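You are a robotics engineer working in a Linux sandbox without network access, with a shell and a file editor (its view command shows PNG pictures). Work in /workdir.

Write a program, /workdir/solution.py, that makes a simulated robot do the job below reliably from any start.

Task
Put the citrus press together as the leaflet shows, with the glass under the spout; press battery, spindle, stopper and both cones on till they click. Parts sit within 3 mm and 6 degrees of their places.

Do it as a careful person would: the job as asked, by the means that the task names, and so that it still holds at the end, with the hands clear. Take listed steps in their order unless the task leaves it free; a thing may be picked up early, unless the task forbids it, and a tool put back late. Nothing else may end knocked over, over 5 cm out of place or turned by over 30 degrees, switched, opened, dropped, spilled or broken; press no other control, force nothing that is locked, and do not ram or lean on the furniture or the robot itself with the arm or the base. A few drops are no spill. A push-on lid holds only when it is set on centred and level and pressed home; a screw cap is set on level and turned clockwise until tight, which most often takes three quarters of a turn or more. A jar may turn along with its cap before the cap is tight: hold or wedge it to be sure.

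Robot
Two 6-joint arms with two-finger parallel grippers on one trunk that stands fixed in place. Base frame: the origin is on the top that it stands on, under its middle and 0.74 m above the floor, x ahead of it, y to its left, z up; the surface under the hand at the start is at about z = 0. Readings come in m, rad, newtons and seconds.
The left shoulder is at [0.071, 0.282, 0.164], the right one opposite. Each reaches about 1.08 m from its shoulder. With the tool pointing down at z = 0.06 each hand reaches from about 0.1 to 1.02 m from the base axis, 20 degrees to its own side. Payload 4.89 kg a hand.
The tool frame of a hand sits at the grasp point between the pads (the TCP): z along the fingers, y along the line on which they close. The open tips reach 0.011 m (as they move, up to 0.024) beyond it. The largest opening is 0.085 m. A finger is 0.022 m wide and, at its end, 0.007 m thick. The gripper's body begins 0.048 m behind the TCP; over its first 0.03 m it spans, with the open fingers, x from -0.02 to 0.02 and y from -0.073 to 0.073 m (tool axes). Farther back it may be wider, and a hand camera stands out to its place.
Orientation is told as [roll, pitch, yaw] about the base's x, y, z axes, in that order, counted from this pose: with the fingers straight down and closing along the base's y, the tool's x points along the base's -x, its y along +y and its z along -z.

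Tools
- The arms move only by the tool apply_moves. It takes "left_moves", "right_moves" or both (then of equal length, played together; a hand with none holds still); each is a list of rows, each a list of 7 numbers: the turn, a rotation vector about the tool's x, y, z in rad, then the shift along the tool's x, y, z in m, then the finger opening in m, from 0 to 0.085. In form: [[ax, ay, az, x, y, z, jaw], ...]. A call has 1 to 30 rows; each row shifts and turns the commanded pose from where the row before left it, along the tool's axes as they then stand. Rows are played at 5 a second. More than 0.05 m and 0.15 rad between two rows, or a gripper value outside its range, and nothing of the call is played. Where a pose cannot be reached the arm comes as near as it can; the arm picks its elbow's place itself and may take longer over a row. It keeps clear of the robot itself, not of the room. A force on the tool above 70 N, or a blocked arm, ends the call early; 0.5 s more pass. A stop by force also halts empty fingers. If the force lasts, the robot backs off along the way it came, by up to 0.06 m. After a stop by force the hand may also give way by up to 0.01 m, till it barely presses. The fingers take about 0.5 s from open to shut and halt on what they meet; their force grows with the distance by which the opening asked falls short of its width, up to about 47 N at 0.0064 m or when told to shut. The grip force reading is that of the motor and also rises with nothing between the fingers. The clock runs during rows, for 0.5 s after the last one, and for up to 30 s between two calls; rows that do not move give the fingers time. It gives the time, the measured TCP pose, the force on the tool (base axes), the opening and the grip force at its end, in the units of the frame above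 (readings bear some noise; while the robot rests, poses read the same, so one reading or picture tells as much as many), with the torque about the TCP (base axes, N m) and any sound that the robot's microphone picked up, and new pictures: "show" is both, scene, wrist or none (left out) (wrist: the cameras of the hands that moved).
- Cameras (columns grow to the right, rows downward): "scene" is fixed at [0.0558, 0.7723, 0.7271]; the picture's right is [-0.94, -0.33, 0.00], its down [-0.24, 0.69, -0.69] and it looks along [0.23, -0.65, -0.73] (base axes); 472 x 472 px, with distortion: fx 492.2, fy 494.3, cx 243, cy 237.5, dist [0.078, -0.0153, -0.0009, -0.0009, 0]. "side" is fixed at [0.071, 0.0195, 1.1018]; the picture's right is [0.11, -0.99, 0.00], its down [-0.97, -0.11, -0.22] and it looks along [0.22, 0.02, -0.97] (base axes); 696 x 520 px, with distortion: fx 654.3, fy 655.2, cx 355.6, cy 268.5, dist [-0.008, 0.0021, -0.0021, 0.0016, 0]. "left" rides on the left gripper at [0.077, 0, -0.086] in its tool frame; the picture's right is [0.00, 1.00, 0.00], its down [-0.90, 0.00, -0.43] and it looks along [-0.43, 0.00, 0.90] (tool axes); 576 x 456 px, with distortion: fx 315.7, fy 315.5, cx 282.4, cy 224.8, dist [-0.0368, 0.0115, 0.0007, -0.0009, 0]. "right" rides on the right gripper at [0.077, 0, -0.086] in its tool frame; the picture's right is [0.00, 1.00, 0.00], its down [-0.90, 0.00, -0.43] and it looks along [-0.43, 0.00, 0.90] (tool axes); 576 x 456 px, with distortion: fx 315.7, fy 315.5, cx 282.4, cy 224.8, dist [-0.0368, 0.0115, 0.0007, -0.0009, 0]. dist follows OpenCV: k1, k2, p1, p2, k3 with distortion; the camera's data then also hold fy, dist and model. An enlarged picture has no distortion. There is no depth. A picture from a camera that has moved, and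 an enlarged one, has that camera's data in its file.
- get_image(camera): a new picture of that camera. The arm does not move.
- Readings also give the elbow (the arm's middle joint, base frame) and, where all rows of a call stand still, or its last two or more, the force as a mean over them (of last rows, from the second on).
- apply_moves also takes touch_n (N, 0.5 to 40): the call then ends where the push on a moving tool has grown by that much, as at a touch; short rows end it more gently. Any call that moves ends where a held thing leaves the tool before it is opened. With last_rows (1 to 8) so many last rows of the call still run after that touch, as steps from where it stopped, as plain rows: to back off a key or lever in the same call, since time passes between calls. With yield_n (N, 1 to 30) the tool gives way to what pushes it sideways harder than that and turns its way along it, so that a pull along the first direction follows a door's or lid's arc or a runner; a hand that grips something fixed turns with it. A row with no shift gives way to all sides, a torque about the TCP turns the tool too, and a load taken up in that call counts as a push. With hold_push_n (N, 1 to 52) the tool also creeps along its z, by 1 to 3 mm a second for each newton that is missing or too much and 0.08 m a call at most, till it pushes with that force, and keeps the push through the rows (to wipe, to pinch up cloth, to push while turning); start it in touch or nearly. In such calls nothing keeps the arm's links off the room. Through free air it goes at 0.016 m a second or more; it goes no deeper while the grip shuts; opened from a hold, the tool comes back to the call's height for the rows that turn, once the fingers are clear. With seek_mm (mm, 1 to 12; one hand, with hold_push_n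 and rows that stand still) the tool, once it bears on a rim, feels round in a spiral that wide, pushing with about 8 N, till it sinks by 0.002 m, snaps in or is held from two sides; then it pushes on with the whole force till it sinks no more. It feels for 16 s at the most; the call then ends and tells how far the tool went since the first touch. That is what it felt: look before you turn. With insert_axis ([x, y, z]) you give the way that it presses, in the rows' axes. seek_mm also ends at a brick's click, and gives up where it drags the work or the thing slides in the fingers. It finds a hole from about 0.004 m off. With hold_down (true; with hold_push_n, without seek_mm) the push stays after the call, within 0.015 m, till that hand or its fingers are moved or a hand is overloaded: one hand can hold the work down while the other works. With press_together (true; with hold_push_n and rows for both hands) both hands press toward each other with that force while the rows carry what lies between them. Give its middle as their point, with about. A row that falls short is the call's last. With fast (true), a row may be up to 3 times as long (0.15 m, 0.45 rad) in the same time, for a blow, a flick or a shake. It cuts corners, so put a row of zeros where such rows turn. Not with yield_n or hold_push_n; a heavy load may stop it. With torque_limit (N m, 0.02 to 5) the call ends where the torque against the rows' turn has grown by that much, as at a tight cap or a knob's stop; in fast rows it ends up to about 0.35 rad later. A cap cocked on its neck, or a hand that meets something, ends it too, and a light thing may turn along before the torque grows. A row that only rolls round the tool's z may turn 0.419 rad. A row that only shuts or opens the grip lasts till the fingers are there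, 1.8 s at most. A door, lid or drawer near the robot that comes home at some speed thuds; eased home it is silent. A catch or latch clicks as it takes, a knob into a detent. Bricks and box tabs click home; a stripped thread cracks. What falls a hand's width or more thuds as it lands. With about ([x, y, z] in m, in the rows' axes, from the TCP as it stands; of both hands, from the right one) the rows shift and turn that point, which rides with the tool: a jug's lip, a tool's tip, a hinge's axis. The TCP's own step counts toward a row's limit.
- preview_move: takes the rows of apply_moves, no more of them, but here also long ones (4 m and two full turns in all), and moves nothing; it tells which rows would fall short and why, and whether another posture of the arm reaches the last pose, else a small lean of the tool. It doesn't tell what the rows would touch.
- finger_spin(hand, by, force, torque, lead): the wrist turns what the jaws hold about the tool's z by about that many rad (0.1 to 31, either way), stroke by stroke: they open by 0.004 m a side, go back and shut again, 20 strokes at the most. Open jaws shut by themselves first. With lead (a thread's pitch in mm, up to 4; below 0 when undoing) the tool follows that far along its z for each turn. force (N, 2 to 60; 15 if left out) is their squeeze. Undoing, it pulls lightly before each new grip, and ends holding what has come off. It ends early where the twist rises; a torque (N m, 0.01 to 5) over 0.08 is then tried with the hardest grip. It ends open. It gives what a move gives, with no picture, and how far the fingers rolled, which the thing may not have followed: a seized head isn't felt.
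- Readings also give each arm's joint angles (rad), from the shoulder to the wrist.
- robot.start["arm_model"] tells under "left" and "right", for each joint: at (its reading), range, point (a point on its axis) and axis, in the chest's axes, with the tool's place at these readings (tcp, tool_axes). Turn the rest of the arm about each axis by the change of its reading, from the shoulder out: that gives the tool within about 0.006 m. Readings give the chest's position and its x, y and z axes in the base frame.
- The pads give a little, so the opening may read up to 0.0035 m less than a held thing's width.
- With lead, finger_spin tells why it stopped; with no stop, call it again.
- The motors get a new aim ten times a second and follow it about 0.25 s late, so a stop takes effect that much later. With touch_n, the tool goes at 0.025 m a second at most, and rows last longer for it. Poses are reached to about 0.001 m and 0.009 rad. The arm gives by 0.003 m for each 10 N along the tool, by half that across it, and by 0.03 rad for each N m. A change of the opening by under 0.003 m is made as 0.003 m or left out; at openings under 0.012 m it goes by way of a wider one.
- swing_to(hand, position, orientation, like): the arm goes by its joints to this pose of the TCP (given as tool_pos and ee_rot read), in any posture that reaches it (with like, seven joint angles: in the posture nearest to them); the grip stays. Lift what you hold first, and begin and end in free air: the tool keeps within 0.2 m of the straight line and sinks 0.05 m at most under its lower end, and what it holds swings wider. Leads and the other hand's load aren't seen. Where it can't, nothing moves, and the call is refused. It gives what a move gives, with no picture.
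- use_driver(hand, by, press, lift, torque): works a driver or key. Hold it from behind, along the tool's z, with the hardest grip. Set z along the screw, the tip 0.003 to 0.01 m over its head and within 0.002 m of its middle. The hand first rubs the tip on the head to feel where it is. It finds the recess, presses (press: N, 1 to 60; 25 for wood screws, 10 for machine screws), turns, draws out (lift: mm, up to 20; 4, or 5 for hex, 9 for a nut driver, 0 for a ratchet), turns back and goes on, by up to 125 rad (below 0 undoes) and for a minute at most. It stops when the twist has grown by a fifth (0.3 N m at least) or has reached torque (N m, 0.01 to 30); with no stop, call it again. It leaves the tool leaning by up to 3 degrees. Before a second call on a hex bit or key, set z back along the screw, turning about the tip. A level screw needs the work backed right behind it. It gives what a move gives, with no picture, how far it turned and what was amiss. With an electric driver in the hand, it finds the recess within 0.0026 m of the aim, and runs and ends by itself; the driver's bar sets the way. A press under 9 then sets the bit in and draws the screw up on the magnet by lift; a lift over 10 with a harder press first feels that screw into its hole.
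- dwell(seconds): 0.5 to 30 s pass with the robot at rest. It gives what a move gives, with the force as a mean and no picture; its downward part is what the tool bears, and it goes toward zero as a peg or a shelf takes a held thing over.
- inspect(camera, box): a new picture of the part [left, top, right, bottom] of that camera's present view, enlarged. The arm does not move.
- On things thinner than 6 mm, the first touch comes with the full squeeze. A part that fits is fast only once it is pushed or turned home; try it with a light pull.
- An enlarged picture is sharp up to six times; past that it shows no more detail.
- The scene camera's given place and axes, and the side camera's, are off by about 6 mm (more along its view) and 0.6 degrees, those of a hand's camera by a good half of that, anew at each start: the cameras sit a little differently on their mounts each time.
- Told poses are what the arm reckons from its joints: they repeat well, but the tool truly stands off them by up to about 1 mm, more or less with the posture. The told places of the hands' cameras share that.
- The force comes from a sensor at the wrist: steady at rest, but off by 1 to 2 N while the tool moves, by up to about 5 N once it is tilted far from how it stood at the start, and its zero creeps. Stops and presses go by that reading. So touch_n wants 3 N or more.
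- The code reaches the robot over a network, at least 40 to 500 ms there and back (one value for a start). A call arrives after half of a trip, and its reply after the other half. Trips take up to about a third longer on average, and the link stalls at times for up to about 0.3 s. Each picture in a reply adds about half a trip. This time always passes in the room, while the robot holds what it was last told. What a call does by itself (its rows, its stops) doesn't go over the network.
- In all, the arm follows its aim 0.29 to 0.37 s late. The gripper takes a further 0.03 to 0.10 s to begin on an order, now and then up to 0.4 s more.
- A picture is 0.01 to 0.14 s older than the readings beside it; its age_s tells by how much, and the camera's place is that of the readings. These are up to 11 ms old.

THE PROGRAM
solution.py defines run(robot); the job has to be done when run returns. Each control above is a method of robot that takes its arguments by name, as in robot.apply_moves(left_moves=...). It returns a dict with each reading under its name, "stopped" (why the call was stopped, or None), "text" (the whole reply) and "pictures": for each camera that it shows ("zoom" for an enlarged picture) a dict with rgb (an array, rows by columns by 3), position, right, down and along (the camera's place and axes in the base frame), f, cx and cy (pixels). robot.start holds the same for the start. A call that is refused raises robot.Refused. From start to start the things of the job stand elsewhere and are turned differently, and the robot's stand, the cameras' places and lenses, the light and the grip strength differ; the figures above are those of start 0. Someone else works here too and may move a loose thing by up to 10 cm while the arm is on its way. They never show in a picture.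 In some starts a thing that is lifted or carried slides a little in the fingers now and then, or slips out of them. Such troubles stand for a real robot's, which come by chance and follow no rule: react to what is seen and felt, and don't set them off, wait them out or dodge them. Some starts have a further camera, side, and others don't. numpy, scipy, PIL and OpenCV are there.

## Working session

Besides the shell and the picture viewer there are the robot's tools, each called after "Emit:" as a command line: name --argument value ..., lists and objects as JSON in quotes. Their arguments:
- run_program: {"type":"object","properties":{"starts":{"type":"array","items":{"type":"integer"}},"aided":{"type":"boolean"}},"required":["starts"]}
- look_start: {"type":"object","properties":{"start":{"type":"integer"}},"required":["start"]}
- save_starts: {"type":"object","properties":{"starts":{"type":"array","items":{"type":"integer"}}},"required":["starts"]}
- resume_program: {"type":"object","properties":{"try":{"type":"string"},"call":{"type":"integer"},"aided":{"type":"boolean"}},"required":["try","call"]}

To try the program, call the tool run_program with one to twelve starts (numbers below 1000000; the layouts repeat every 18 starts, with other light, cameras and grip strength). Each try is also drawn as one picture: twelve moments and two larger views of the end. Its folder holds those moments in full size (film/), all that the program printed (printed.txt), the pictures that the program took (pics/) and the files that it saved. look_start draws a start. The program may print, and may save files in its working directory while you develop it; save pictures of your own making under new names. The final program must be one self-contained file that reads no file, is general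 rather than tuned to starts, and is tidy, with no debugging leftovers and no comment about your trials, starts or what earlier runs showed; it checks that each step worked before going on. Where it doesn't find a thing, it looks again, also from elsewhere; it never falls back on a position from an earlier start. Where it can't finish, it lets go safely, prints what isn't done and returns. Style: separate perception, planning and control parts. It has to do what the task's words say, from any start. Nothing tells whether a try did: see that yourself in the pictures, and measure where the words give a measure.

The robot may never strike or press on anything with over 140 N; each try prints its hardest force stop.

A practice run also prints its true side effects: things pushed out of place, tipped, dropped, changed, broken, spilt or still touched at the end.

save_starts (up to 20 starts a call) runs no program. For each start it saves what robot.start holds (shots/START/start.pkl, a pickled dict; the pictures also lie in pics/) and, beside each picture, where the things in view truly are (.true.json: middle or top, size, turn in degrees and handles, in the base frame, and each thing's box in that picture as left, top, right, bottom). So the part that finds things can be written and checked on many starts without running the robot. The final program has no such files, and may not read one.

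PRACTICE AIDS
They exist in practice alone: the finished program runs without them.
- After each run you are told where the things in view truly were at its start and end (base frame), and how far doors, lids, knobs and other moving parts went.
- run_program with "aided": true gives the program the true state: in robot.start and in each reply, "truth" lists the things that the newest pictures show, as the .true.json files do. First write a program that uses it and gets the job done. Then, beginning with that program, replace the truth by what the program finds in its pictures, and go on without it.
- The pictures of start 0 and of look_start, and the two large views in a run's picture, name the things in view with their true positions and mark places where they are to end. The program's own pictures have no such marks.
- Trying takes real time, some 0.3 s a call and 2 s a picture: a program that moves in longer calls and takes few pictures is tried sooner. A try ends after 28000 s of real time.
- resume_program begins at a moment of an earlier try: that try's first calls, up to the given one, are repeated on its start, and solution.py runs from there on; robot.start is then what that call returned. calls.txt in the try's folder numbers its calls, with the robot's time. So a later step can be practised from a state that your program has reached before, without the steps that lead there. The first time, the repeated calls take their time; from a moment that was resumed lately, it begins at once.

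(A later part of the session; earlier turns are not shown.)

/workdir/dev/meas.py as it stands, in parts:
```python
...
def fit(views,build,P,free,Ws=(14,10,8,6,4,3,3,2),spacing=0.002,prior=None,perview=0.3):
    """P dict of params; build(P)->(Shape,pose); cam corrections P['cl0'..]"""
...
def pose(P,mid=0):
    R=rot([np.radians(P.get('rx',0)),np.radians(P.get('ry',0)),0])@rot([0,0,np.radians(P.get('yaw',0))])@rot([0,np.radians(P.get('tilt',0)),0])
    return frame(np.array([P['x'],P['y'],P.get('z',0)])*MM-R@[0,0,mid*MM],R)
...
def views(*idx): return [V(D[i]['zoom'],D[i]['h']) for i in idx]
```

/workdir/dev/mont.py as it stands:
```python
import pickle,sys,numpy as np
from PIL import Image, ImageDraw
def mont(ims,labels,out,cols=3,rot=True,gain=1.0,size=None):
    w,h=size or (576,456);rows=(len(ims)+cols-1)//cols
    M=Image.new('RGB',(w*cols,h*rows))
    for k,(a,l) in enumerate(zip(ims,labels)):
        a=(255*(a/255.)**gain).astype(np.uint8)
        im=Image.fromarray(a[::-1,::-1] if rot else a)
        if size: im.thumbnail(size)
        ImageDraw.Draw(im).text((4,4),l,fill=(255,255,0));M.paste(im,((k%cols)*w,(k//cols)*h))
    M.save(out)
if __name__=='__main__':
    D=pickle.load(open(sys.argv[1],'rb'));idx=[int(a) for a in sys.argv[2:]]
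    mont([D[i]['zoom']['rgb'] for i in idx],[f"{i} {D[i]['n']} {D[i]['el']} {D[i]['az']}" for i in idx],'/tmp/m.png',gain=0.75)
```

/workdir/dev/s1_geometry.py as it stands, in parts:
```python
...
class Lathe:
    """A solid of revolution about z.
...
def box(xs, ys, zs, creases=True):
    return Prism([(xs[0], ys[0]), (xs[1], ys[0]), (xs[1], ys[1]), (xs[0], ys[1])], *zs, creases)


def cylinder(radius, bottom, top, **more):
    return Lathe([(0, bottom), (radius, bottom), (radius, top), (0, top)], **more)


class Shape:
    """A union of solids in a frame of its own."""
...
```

View /tmp/m.png

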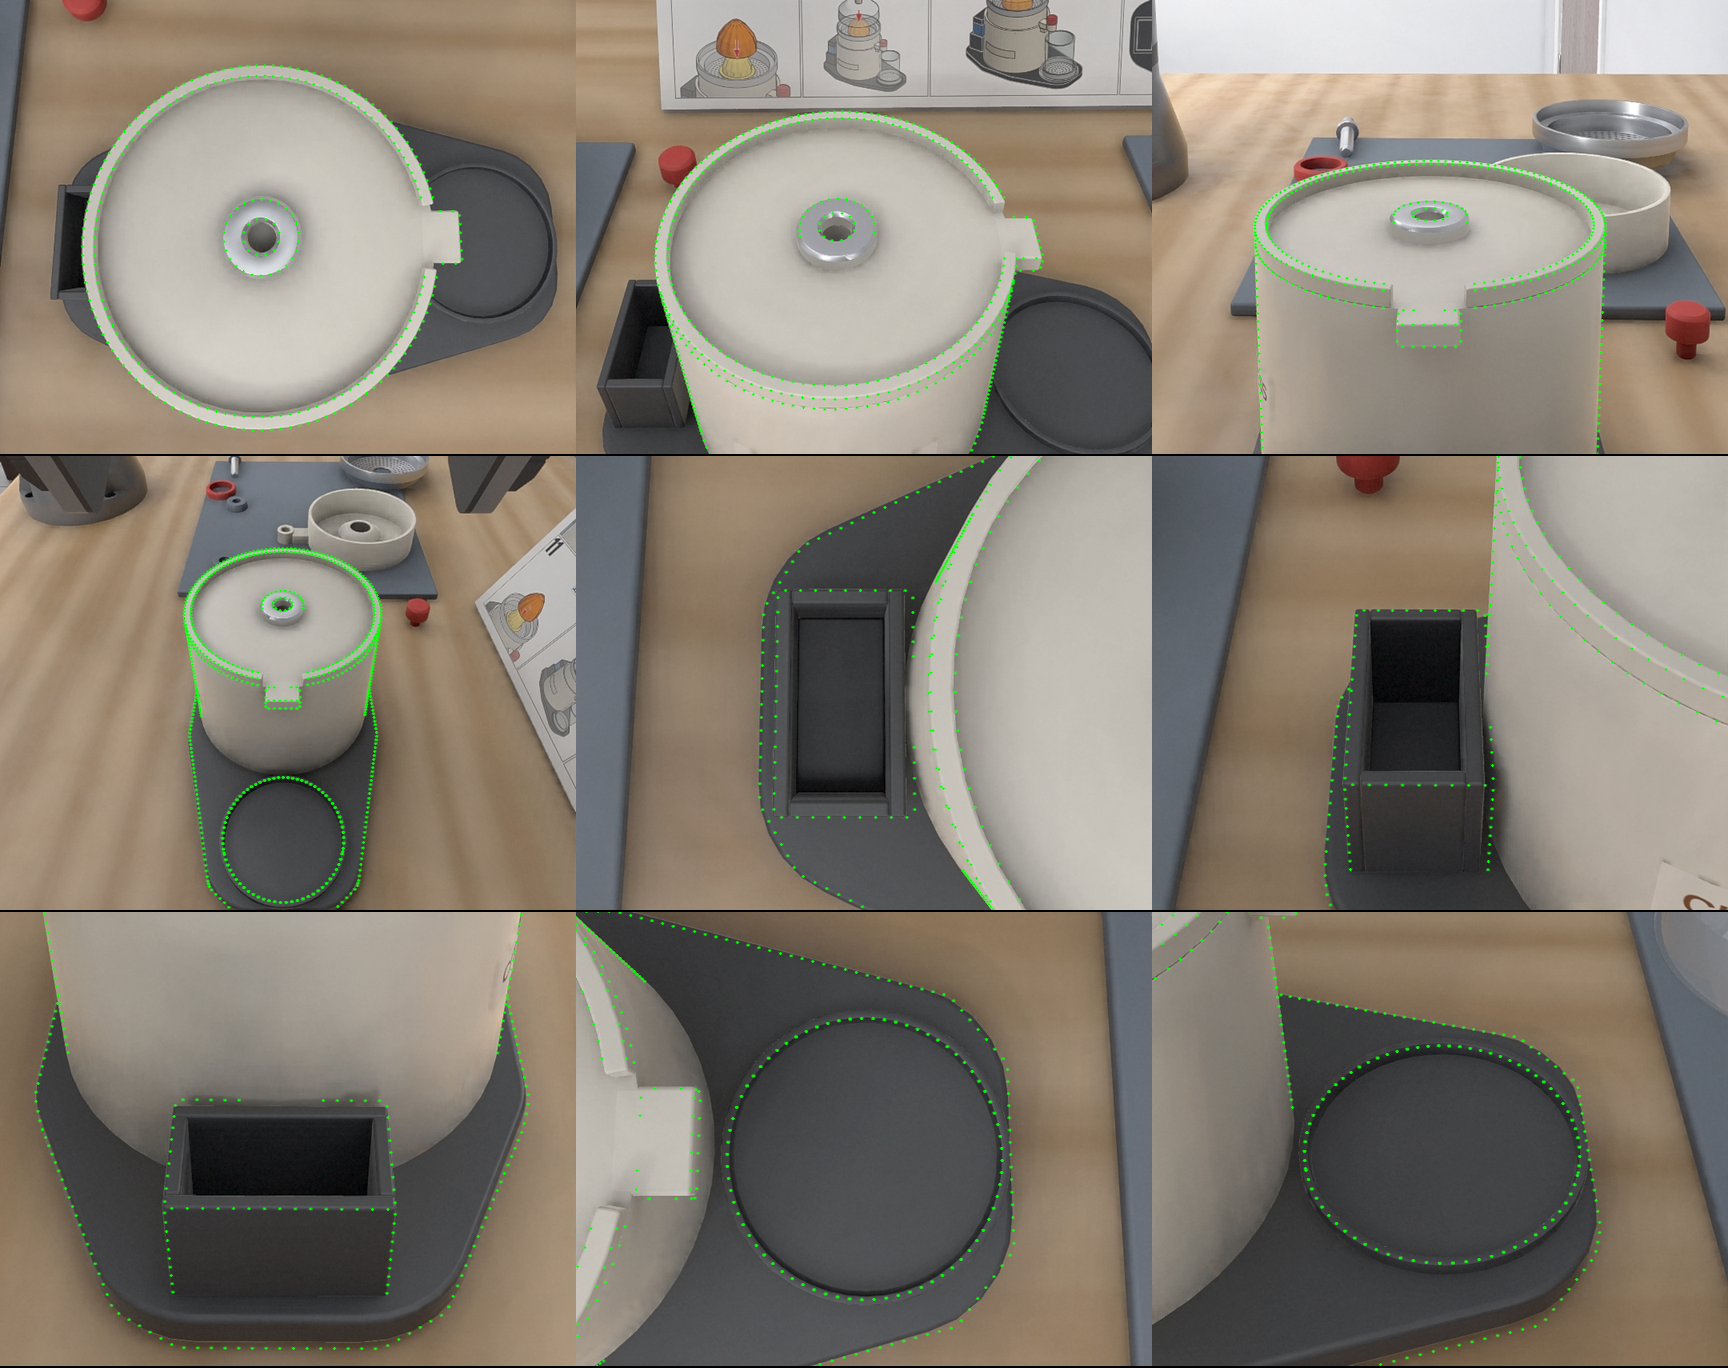

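```bash
cd /workdir/dev; cat > m2.py <<'E'
from meas import *
cal=pickle.load(open('cal8.pkl','rb'));out=[];lab=[]
def go(name,idx,shape,P,free,pos=('x','y'),mid=0,show=(0,1)):
    P.update(cal);b=lambda P:(shape(type('G',(),P)),pose(P,mid));vs=views(*idx);print(name)
    fit(vs,b,P,list(pos),Ws=(24,16,12),spacing=.002)
    ims=fit(vs,b,P,list(pos)+free.split(),Ws=(20,14,10,8,6,5,4,3,3),spacing=.0015,perview=.6)
    for k in show: out.append(ims[k]);lab.append(name)
go('collector',(16,17,18,19,20),lambda g:Shape(Lathe([(g.rb,0),(g.R0,0),(g.R,g.H),(g.Ri,g.H),(g.Ri,g.f),(g.rb,g.f),(g.rb,g.hb),(g.rt,g.ht),(g.rh,g.ht),(g.rh,g.ht-1)],creases=(2,3,6,7,8)),
  box((55,g.sx),(-g.sy,g.sy),(g.s0,g.sz)),Lathe([(g.hr,g.c0),(g.cr,g.c0),(g.cr,g.cz),(g.hr,g.cz)],creases=(2,3),centre=(g.cx,0))),
  dict(x=394.5,y=302,z=8,yaw=179,R0=56,R=56,H=34,Ri=53,f=3,rb=23,hb=12,rt=14,ht=19,rh=11.5,sx=72,sy=8,s0=0,sz=11,hr=5.5,c0=0,cr=9,cz=14,cx=80),'R0 R H Ri rb hb rt ht rh sx sy s0 sz hr c0 cr cz cx',pos=('x','y','yaw'),show=(0,1,2))
go('sieve',(21,19,20,8),lambda g:Shape(Lathe([(g.rh,0),(g.r0,0),(g.r1,g.z1),(g.R,g.z1),(g.R,g.H),(g.Ri,g.H),(g.Ri,g.zs),(g.rs,g.zs),(g.rf,g.f),(g.rh,g.f)],creases=(4,5,6,7,8,9))),
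  dict(x=446,y=465,z=8,rh=12,r0=50,r1=52,z1=15,R=58,H=27,Ri=55,zs=19,rs=49,rf=48,f=3),'rh r0 r1 z1 R H Ri zs rs f',show=(0,))
go('dish',(40,41,42,43),lambda g:Shape(Lathe([(0,0),(g.r0,0),(g.R,g.H),(g.Ri,g.H),(g.rf,g.f),(0,g.f)],creases=(2,3,4))),dict(x=268,y=-252,z=8,r0=32.5,R=33,H=13,Ri=30.5,rf=30,f=3),'r0 R H Ri rf f',show=(1,))
go('glass',(44,45),lambda g:Shape(Lathe([(0,0),(g.r0,0),(g.R,g.H),(g.Ri,g.H),(g.rf,g.f),(0,g.f)],creases=(2,3)),cylinder(g.rf,g.f-.1,g.f),opaque=False),dict(x=462,y=-337,z=8,r0=26,R=28,H=72,Ri=25.5,rf=23.5,f=7),'r0 R H Ri rf f')
go('cover',(47,48,49),lambda g:Shape(Lathe([(0,0),(g.R,0),(g.R,g.z1),(g.r2,g.z2),(g.r3,g.z3),(0,g.z4)],creases=(2,)),Lathe([(0,g.z4),(g.k0,g.z4),(g.k1,g.kz),(g.k2,g.H),(0,g.H)],creases=(2,))),
  dict(x=402,y=-141,z=8,R=54,z1=20,r2=40,z2=36,r3=22,z3=46,z4=49,k0=8,k1=9,kz=59.5,k2=7,H=62),'R z1 z2 z3 z4 k0 k1 kz k2')
go('ring',(22,23,24,25),lambda g:Shape(Lathe([(g.r,0),(g.R-1,0),(g.R,1),(g.R,g.H-g.c),(g.R-g.c,g.H),(g.r,g.H)],creases=(5,))),dict(x=234,y=410,z=8,r=14.5,R=19,H=9,c=1),'r R H c',show=(0,))
go('stopper',(26,28,8,17,33),lambda g:Shape(Lathe([(0,0),(g.r-1,0),(g.r,1),(g.r,g.z0),(g.R,g.z0),(g.R,g.H-g.c),(g.R-g.c,g.H),(0,g.H)])),dict(x=431,y=178,z=0,r=4.5,z0=10,R=10,H=24,c=1.5),'r z0 R H c',show=(0,))
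go('spindle',(24,25,22,23),lambda g:Shape(Lathe([(0,0),(g.r0-g.c0,0),(g.r0,g.c0),(g.r0,g.z0),(g.R,g.z0),(g.R,g.z1),(g.r1,g.z1),(g.r1,62-g.c1),(g.r1-g.c1,62),(0,62)],creases=(1,4,5,8))),
  dict(x=246,y=479,z=16,yaw=-87,tilt=96,r0=5,c0=1.2,z0=18,z1=23,R=9,r1=5,c1=1.2),'r0 c0 z0 z1 R r1 c1',pos=('x','y','z','yaw','tilt'),mid=31,show=(0,))
go('small',(53,54,55),lambda g:Shape(Lathe([(0,0),(g.R,0),(g.R,g.f),(g.r0,g.f),(g.r1,12),(g.r2,22),(g.r3,30),(g.r4,37),(0,37)],creases=(2,3))),dict(x=222,y=-144,z=8,R=26,f=2.5,r0=21.5,r1=20.5,r2=17,r3=10,r4=2),'R f r0 r1 r2 r3',show=(1,))
go('large',(57,58,59,60,48),lambda g:Shape(Lathe([(0,0),(g.R,0),(g.r0,8),(g.r1,18),(g.r2,28),(g.r3,38),(g.r4,48),(0,48)])),dict(x=365,y=-242,z=8,R=29,r0=29,r1=26,r2=21,r3=13,r4=2),'R r0 r1 r2 r3',show=(1,2))
mont(out,lab,'/tmp/m.png',gain=.7,cols=4,size=(480,380))
E
time python3 m2.py
```

```text
collector
rms 1.59 {'x': 393.88, 'y': 303.36, 'yaw': 178.69}
rms 0.79 {'x': 393.71, 'y': 303.01, 'yaw': 178.89, 'R0': 55.7, 'R': 55.78, 'H': 33.35, 'Ri': 52.87, 'rb': 22.87, 'hb': 10.58, 'rt': 14.13, 'ht': 17.18, 'rh': 10.88, 'sx': 72.49, 'sy': 7.96, 's0': 0.46, 'sz': 9.39, 'hr': 4.86, 'c0': -0.06, 'cr': 8.87, 'cz': 12.94, 'cx': 80.0}
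sieve
rms 1.89 {'x': 445.72, 'y': 468.34}
rms 0.69 {'x': 444.23, 'y': 464.91, 'rh': 12.25, 'r0': 47.02, 'r1': 56.24, 'z1': 14.78, 'R': 57.49, 'H': 27.15, 'Ri': 54.87, 'zs': 17.49, 'rs': 54.94, 'f': 1.91}
dish
rms 2.29 {'x': 268.12, 'y': -252.1}
rms 0.65 {'x': 268.06, 'y': -251.59, 'r0': 32.07, 'R': 32.89, 'H': 12.65, 'Ri': 30.04, 'rf': 30.27, 'f': 2.72}
glass
rms 1.97 {'x': 461.84, 'y': -335.9}
rms 0.55 {'x': 461.6, 'y': -335.86, 'r0': 26.07, 'R': 27.78, 'H': 71.52, 'Ri': 25.01, 'rf': 23.01, 'f': 5.9}
cover
rms 2.44 {'x': 401.83, 'y': -139.73}
rms 0.86 {'x': 401.35, 'y': -139.9, 'R': 53.79, 'z1': 19.04, 'z2': 35.86, 'z3': 45.56, 'z4': 46.25, 'k0': 8.91, 'k1': 10.02, 'kz': 59.81, 'k2': 7.78}
ring
rms 1.66 {'x': 232.59, 'y': 411.17}
rms 0.75 {'x': 232.48, 'y': 411.46, 'r': 14.49, 'R': 19.03, 'H': 8.61, 'c': 1.16}
stopper
rms 1.78 {'x': 430.11, 'y': 179.28}
rms 0.71 {'x': 430.2, 'y': 179.25, 'r': 4.39, 'z0': 11.38, 'R': 9.94, 'H': 23.02, 'c': 1.24}
spindle
rms 1.46 {'x': 244.86, 'y': 480.24, 'z': 15.59, 'yaw': -86.59, 'tilt': 96.71}
rms 0.64 {'x': 244.89, 'y': 480.17, 'z': 15.89, 'yaw': -86.5, 'tilt': 96.18, 'r0': 4.82, 'c0': 1.09, 'z0': 18.1, 'z1': 22.85, 'R': 8.86, 'r1': 4.99, 'c1': 1.55}
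small
rms 1.74 {'x': 221.96, 'y': -143.27}
rms 0.92 {'x': 221.92, 'y': -143.23, 'R': 25.9, 'f': 2.17, 'r0': 20.9, 'r1': 20.56, 'r2': 16.38, 'r3': 10.34}
large
rms 1.94 {'x': 364.96, 'y': -241.3}
rms 0.86 {'x': 364.92, 'y': -241.06, 'R': 28.77, 'r0': 28.6, 'r1': 26.69, 'r2': 21.45, 'r3': 13.99}
real	0m16.563s
user	0m18.382s
sys	0m0.227s
```

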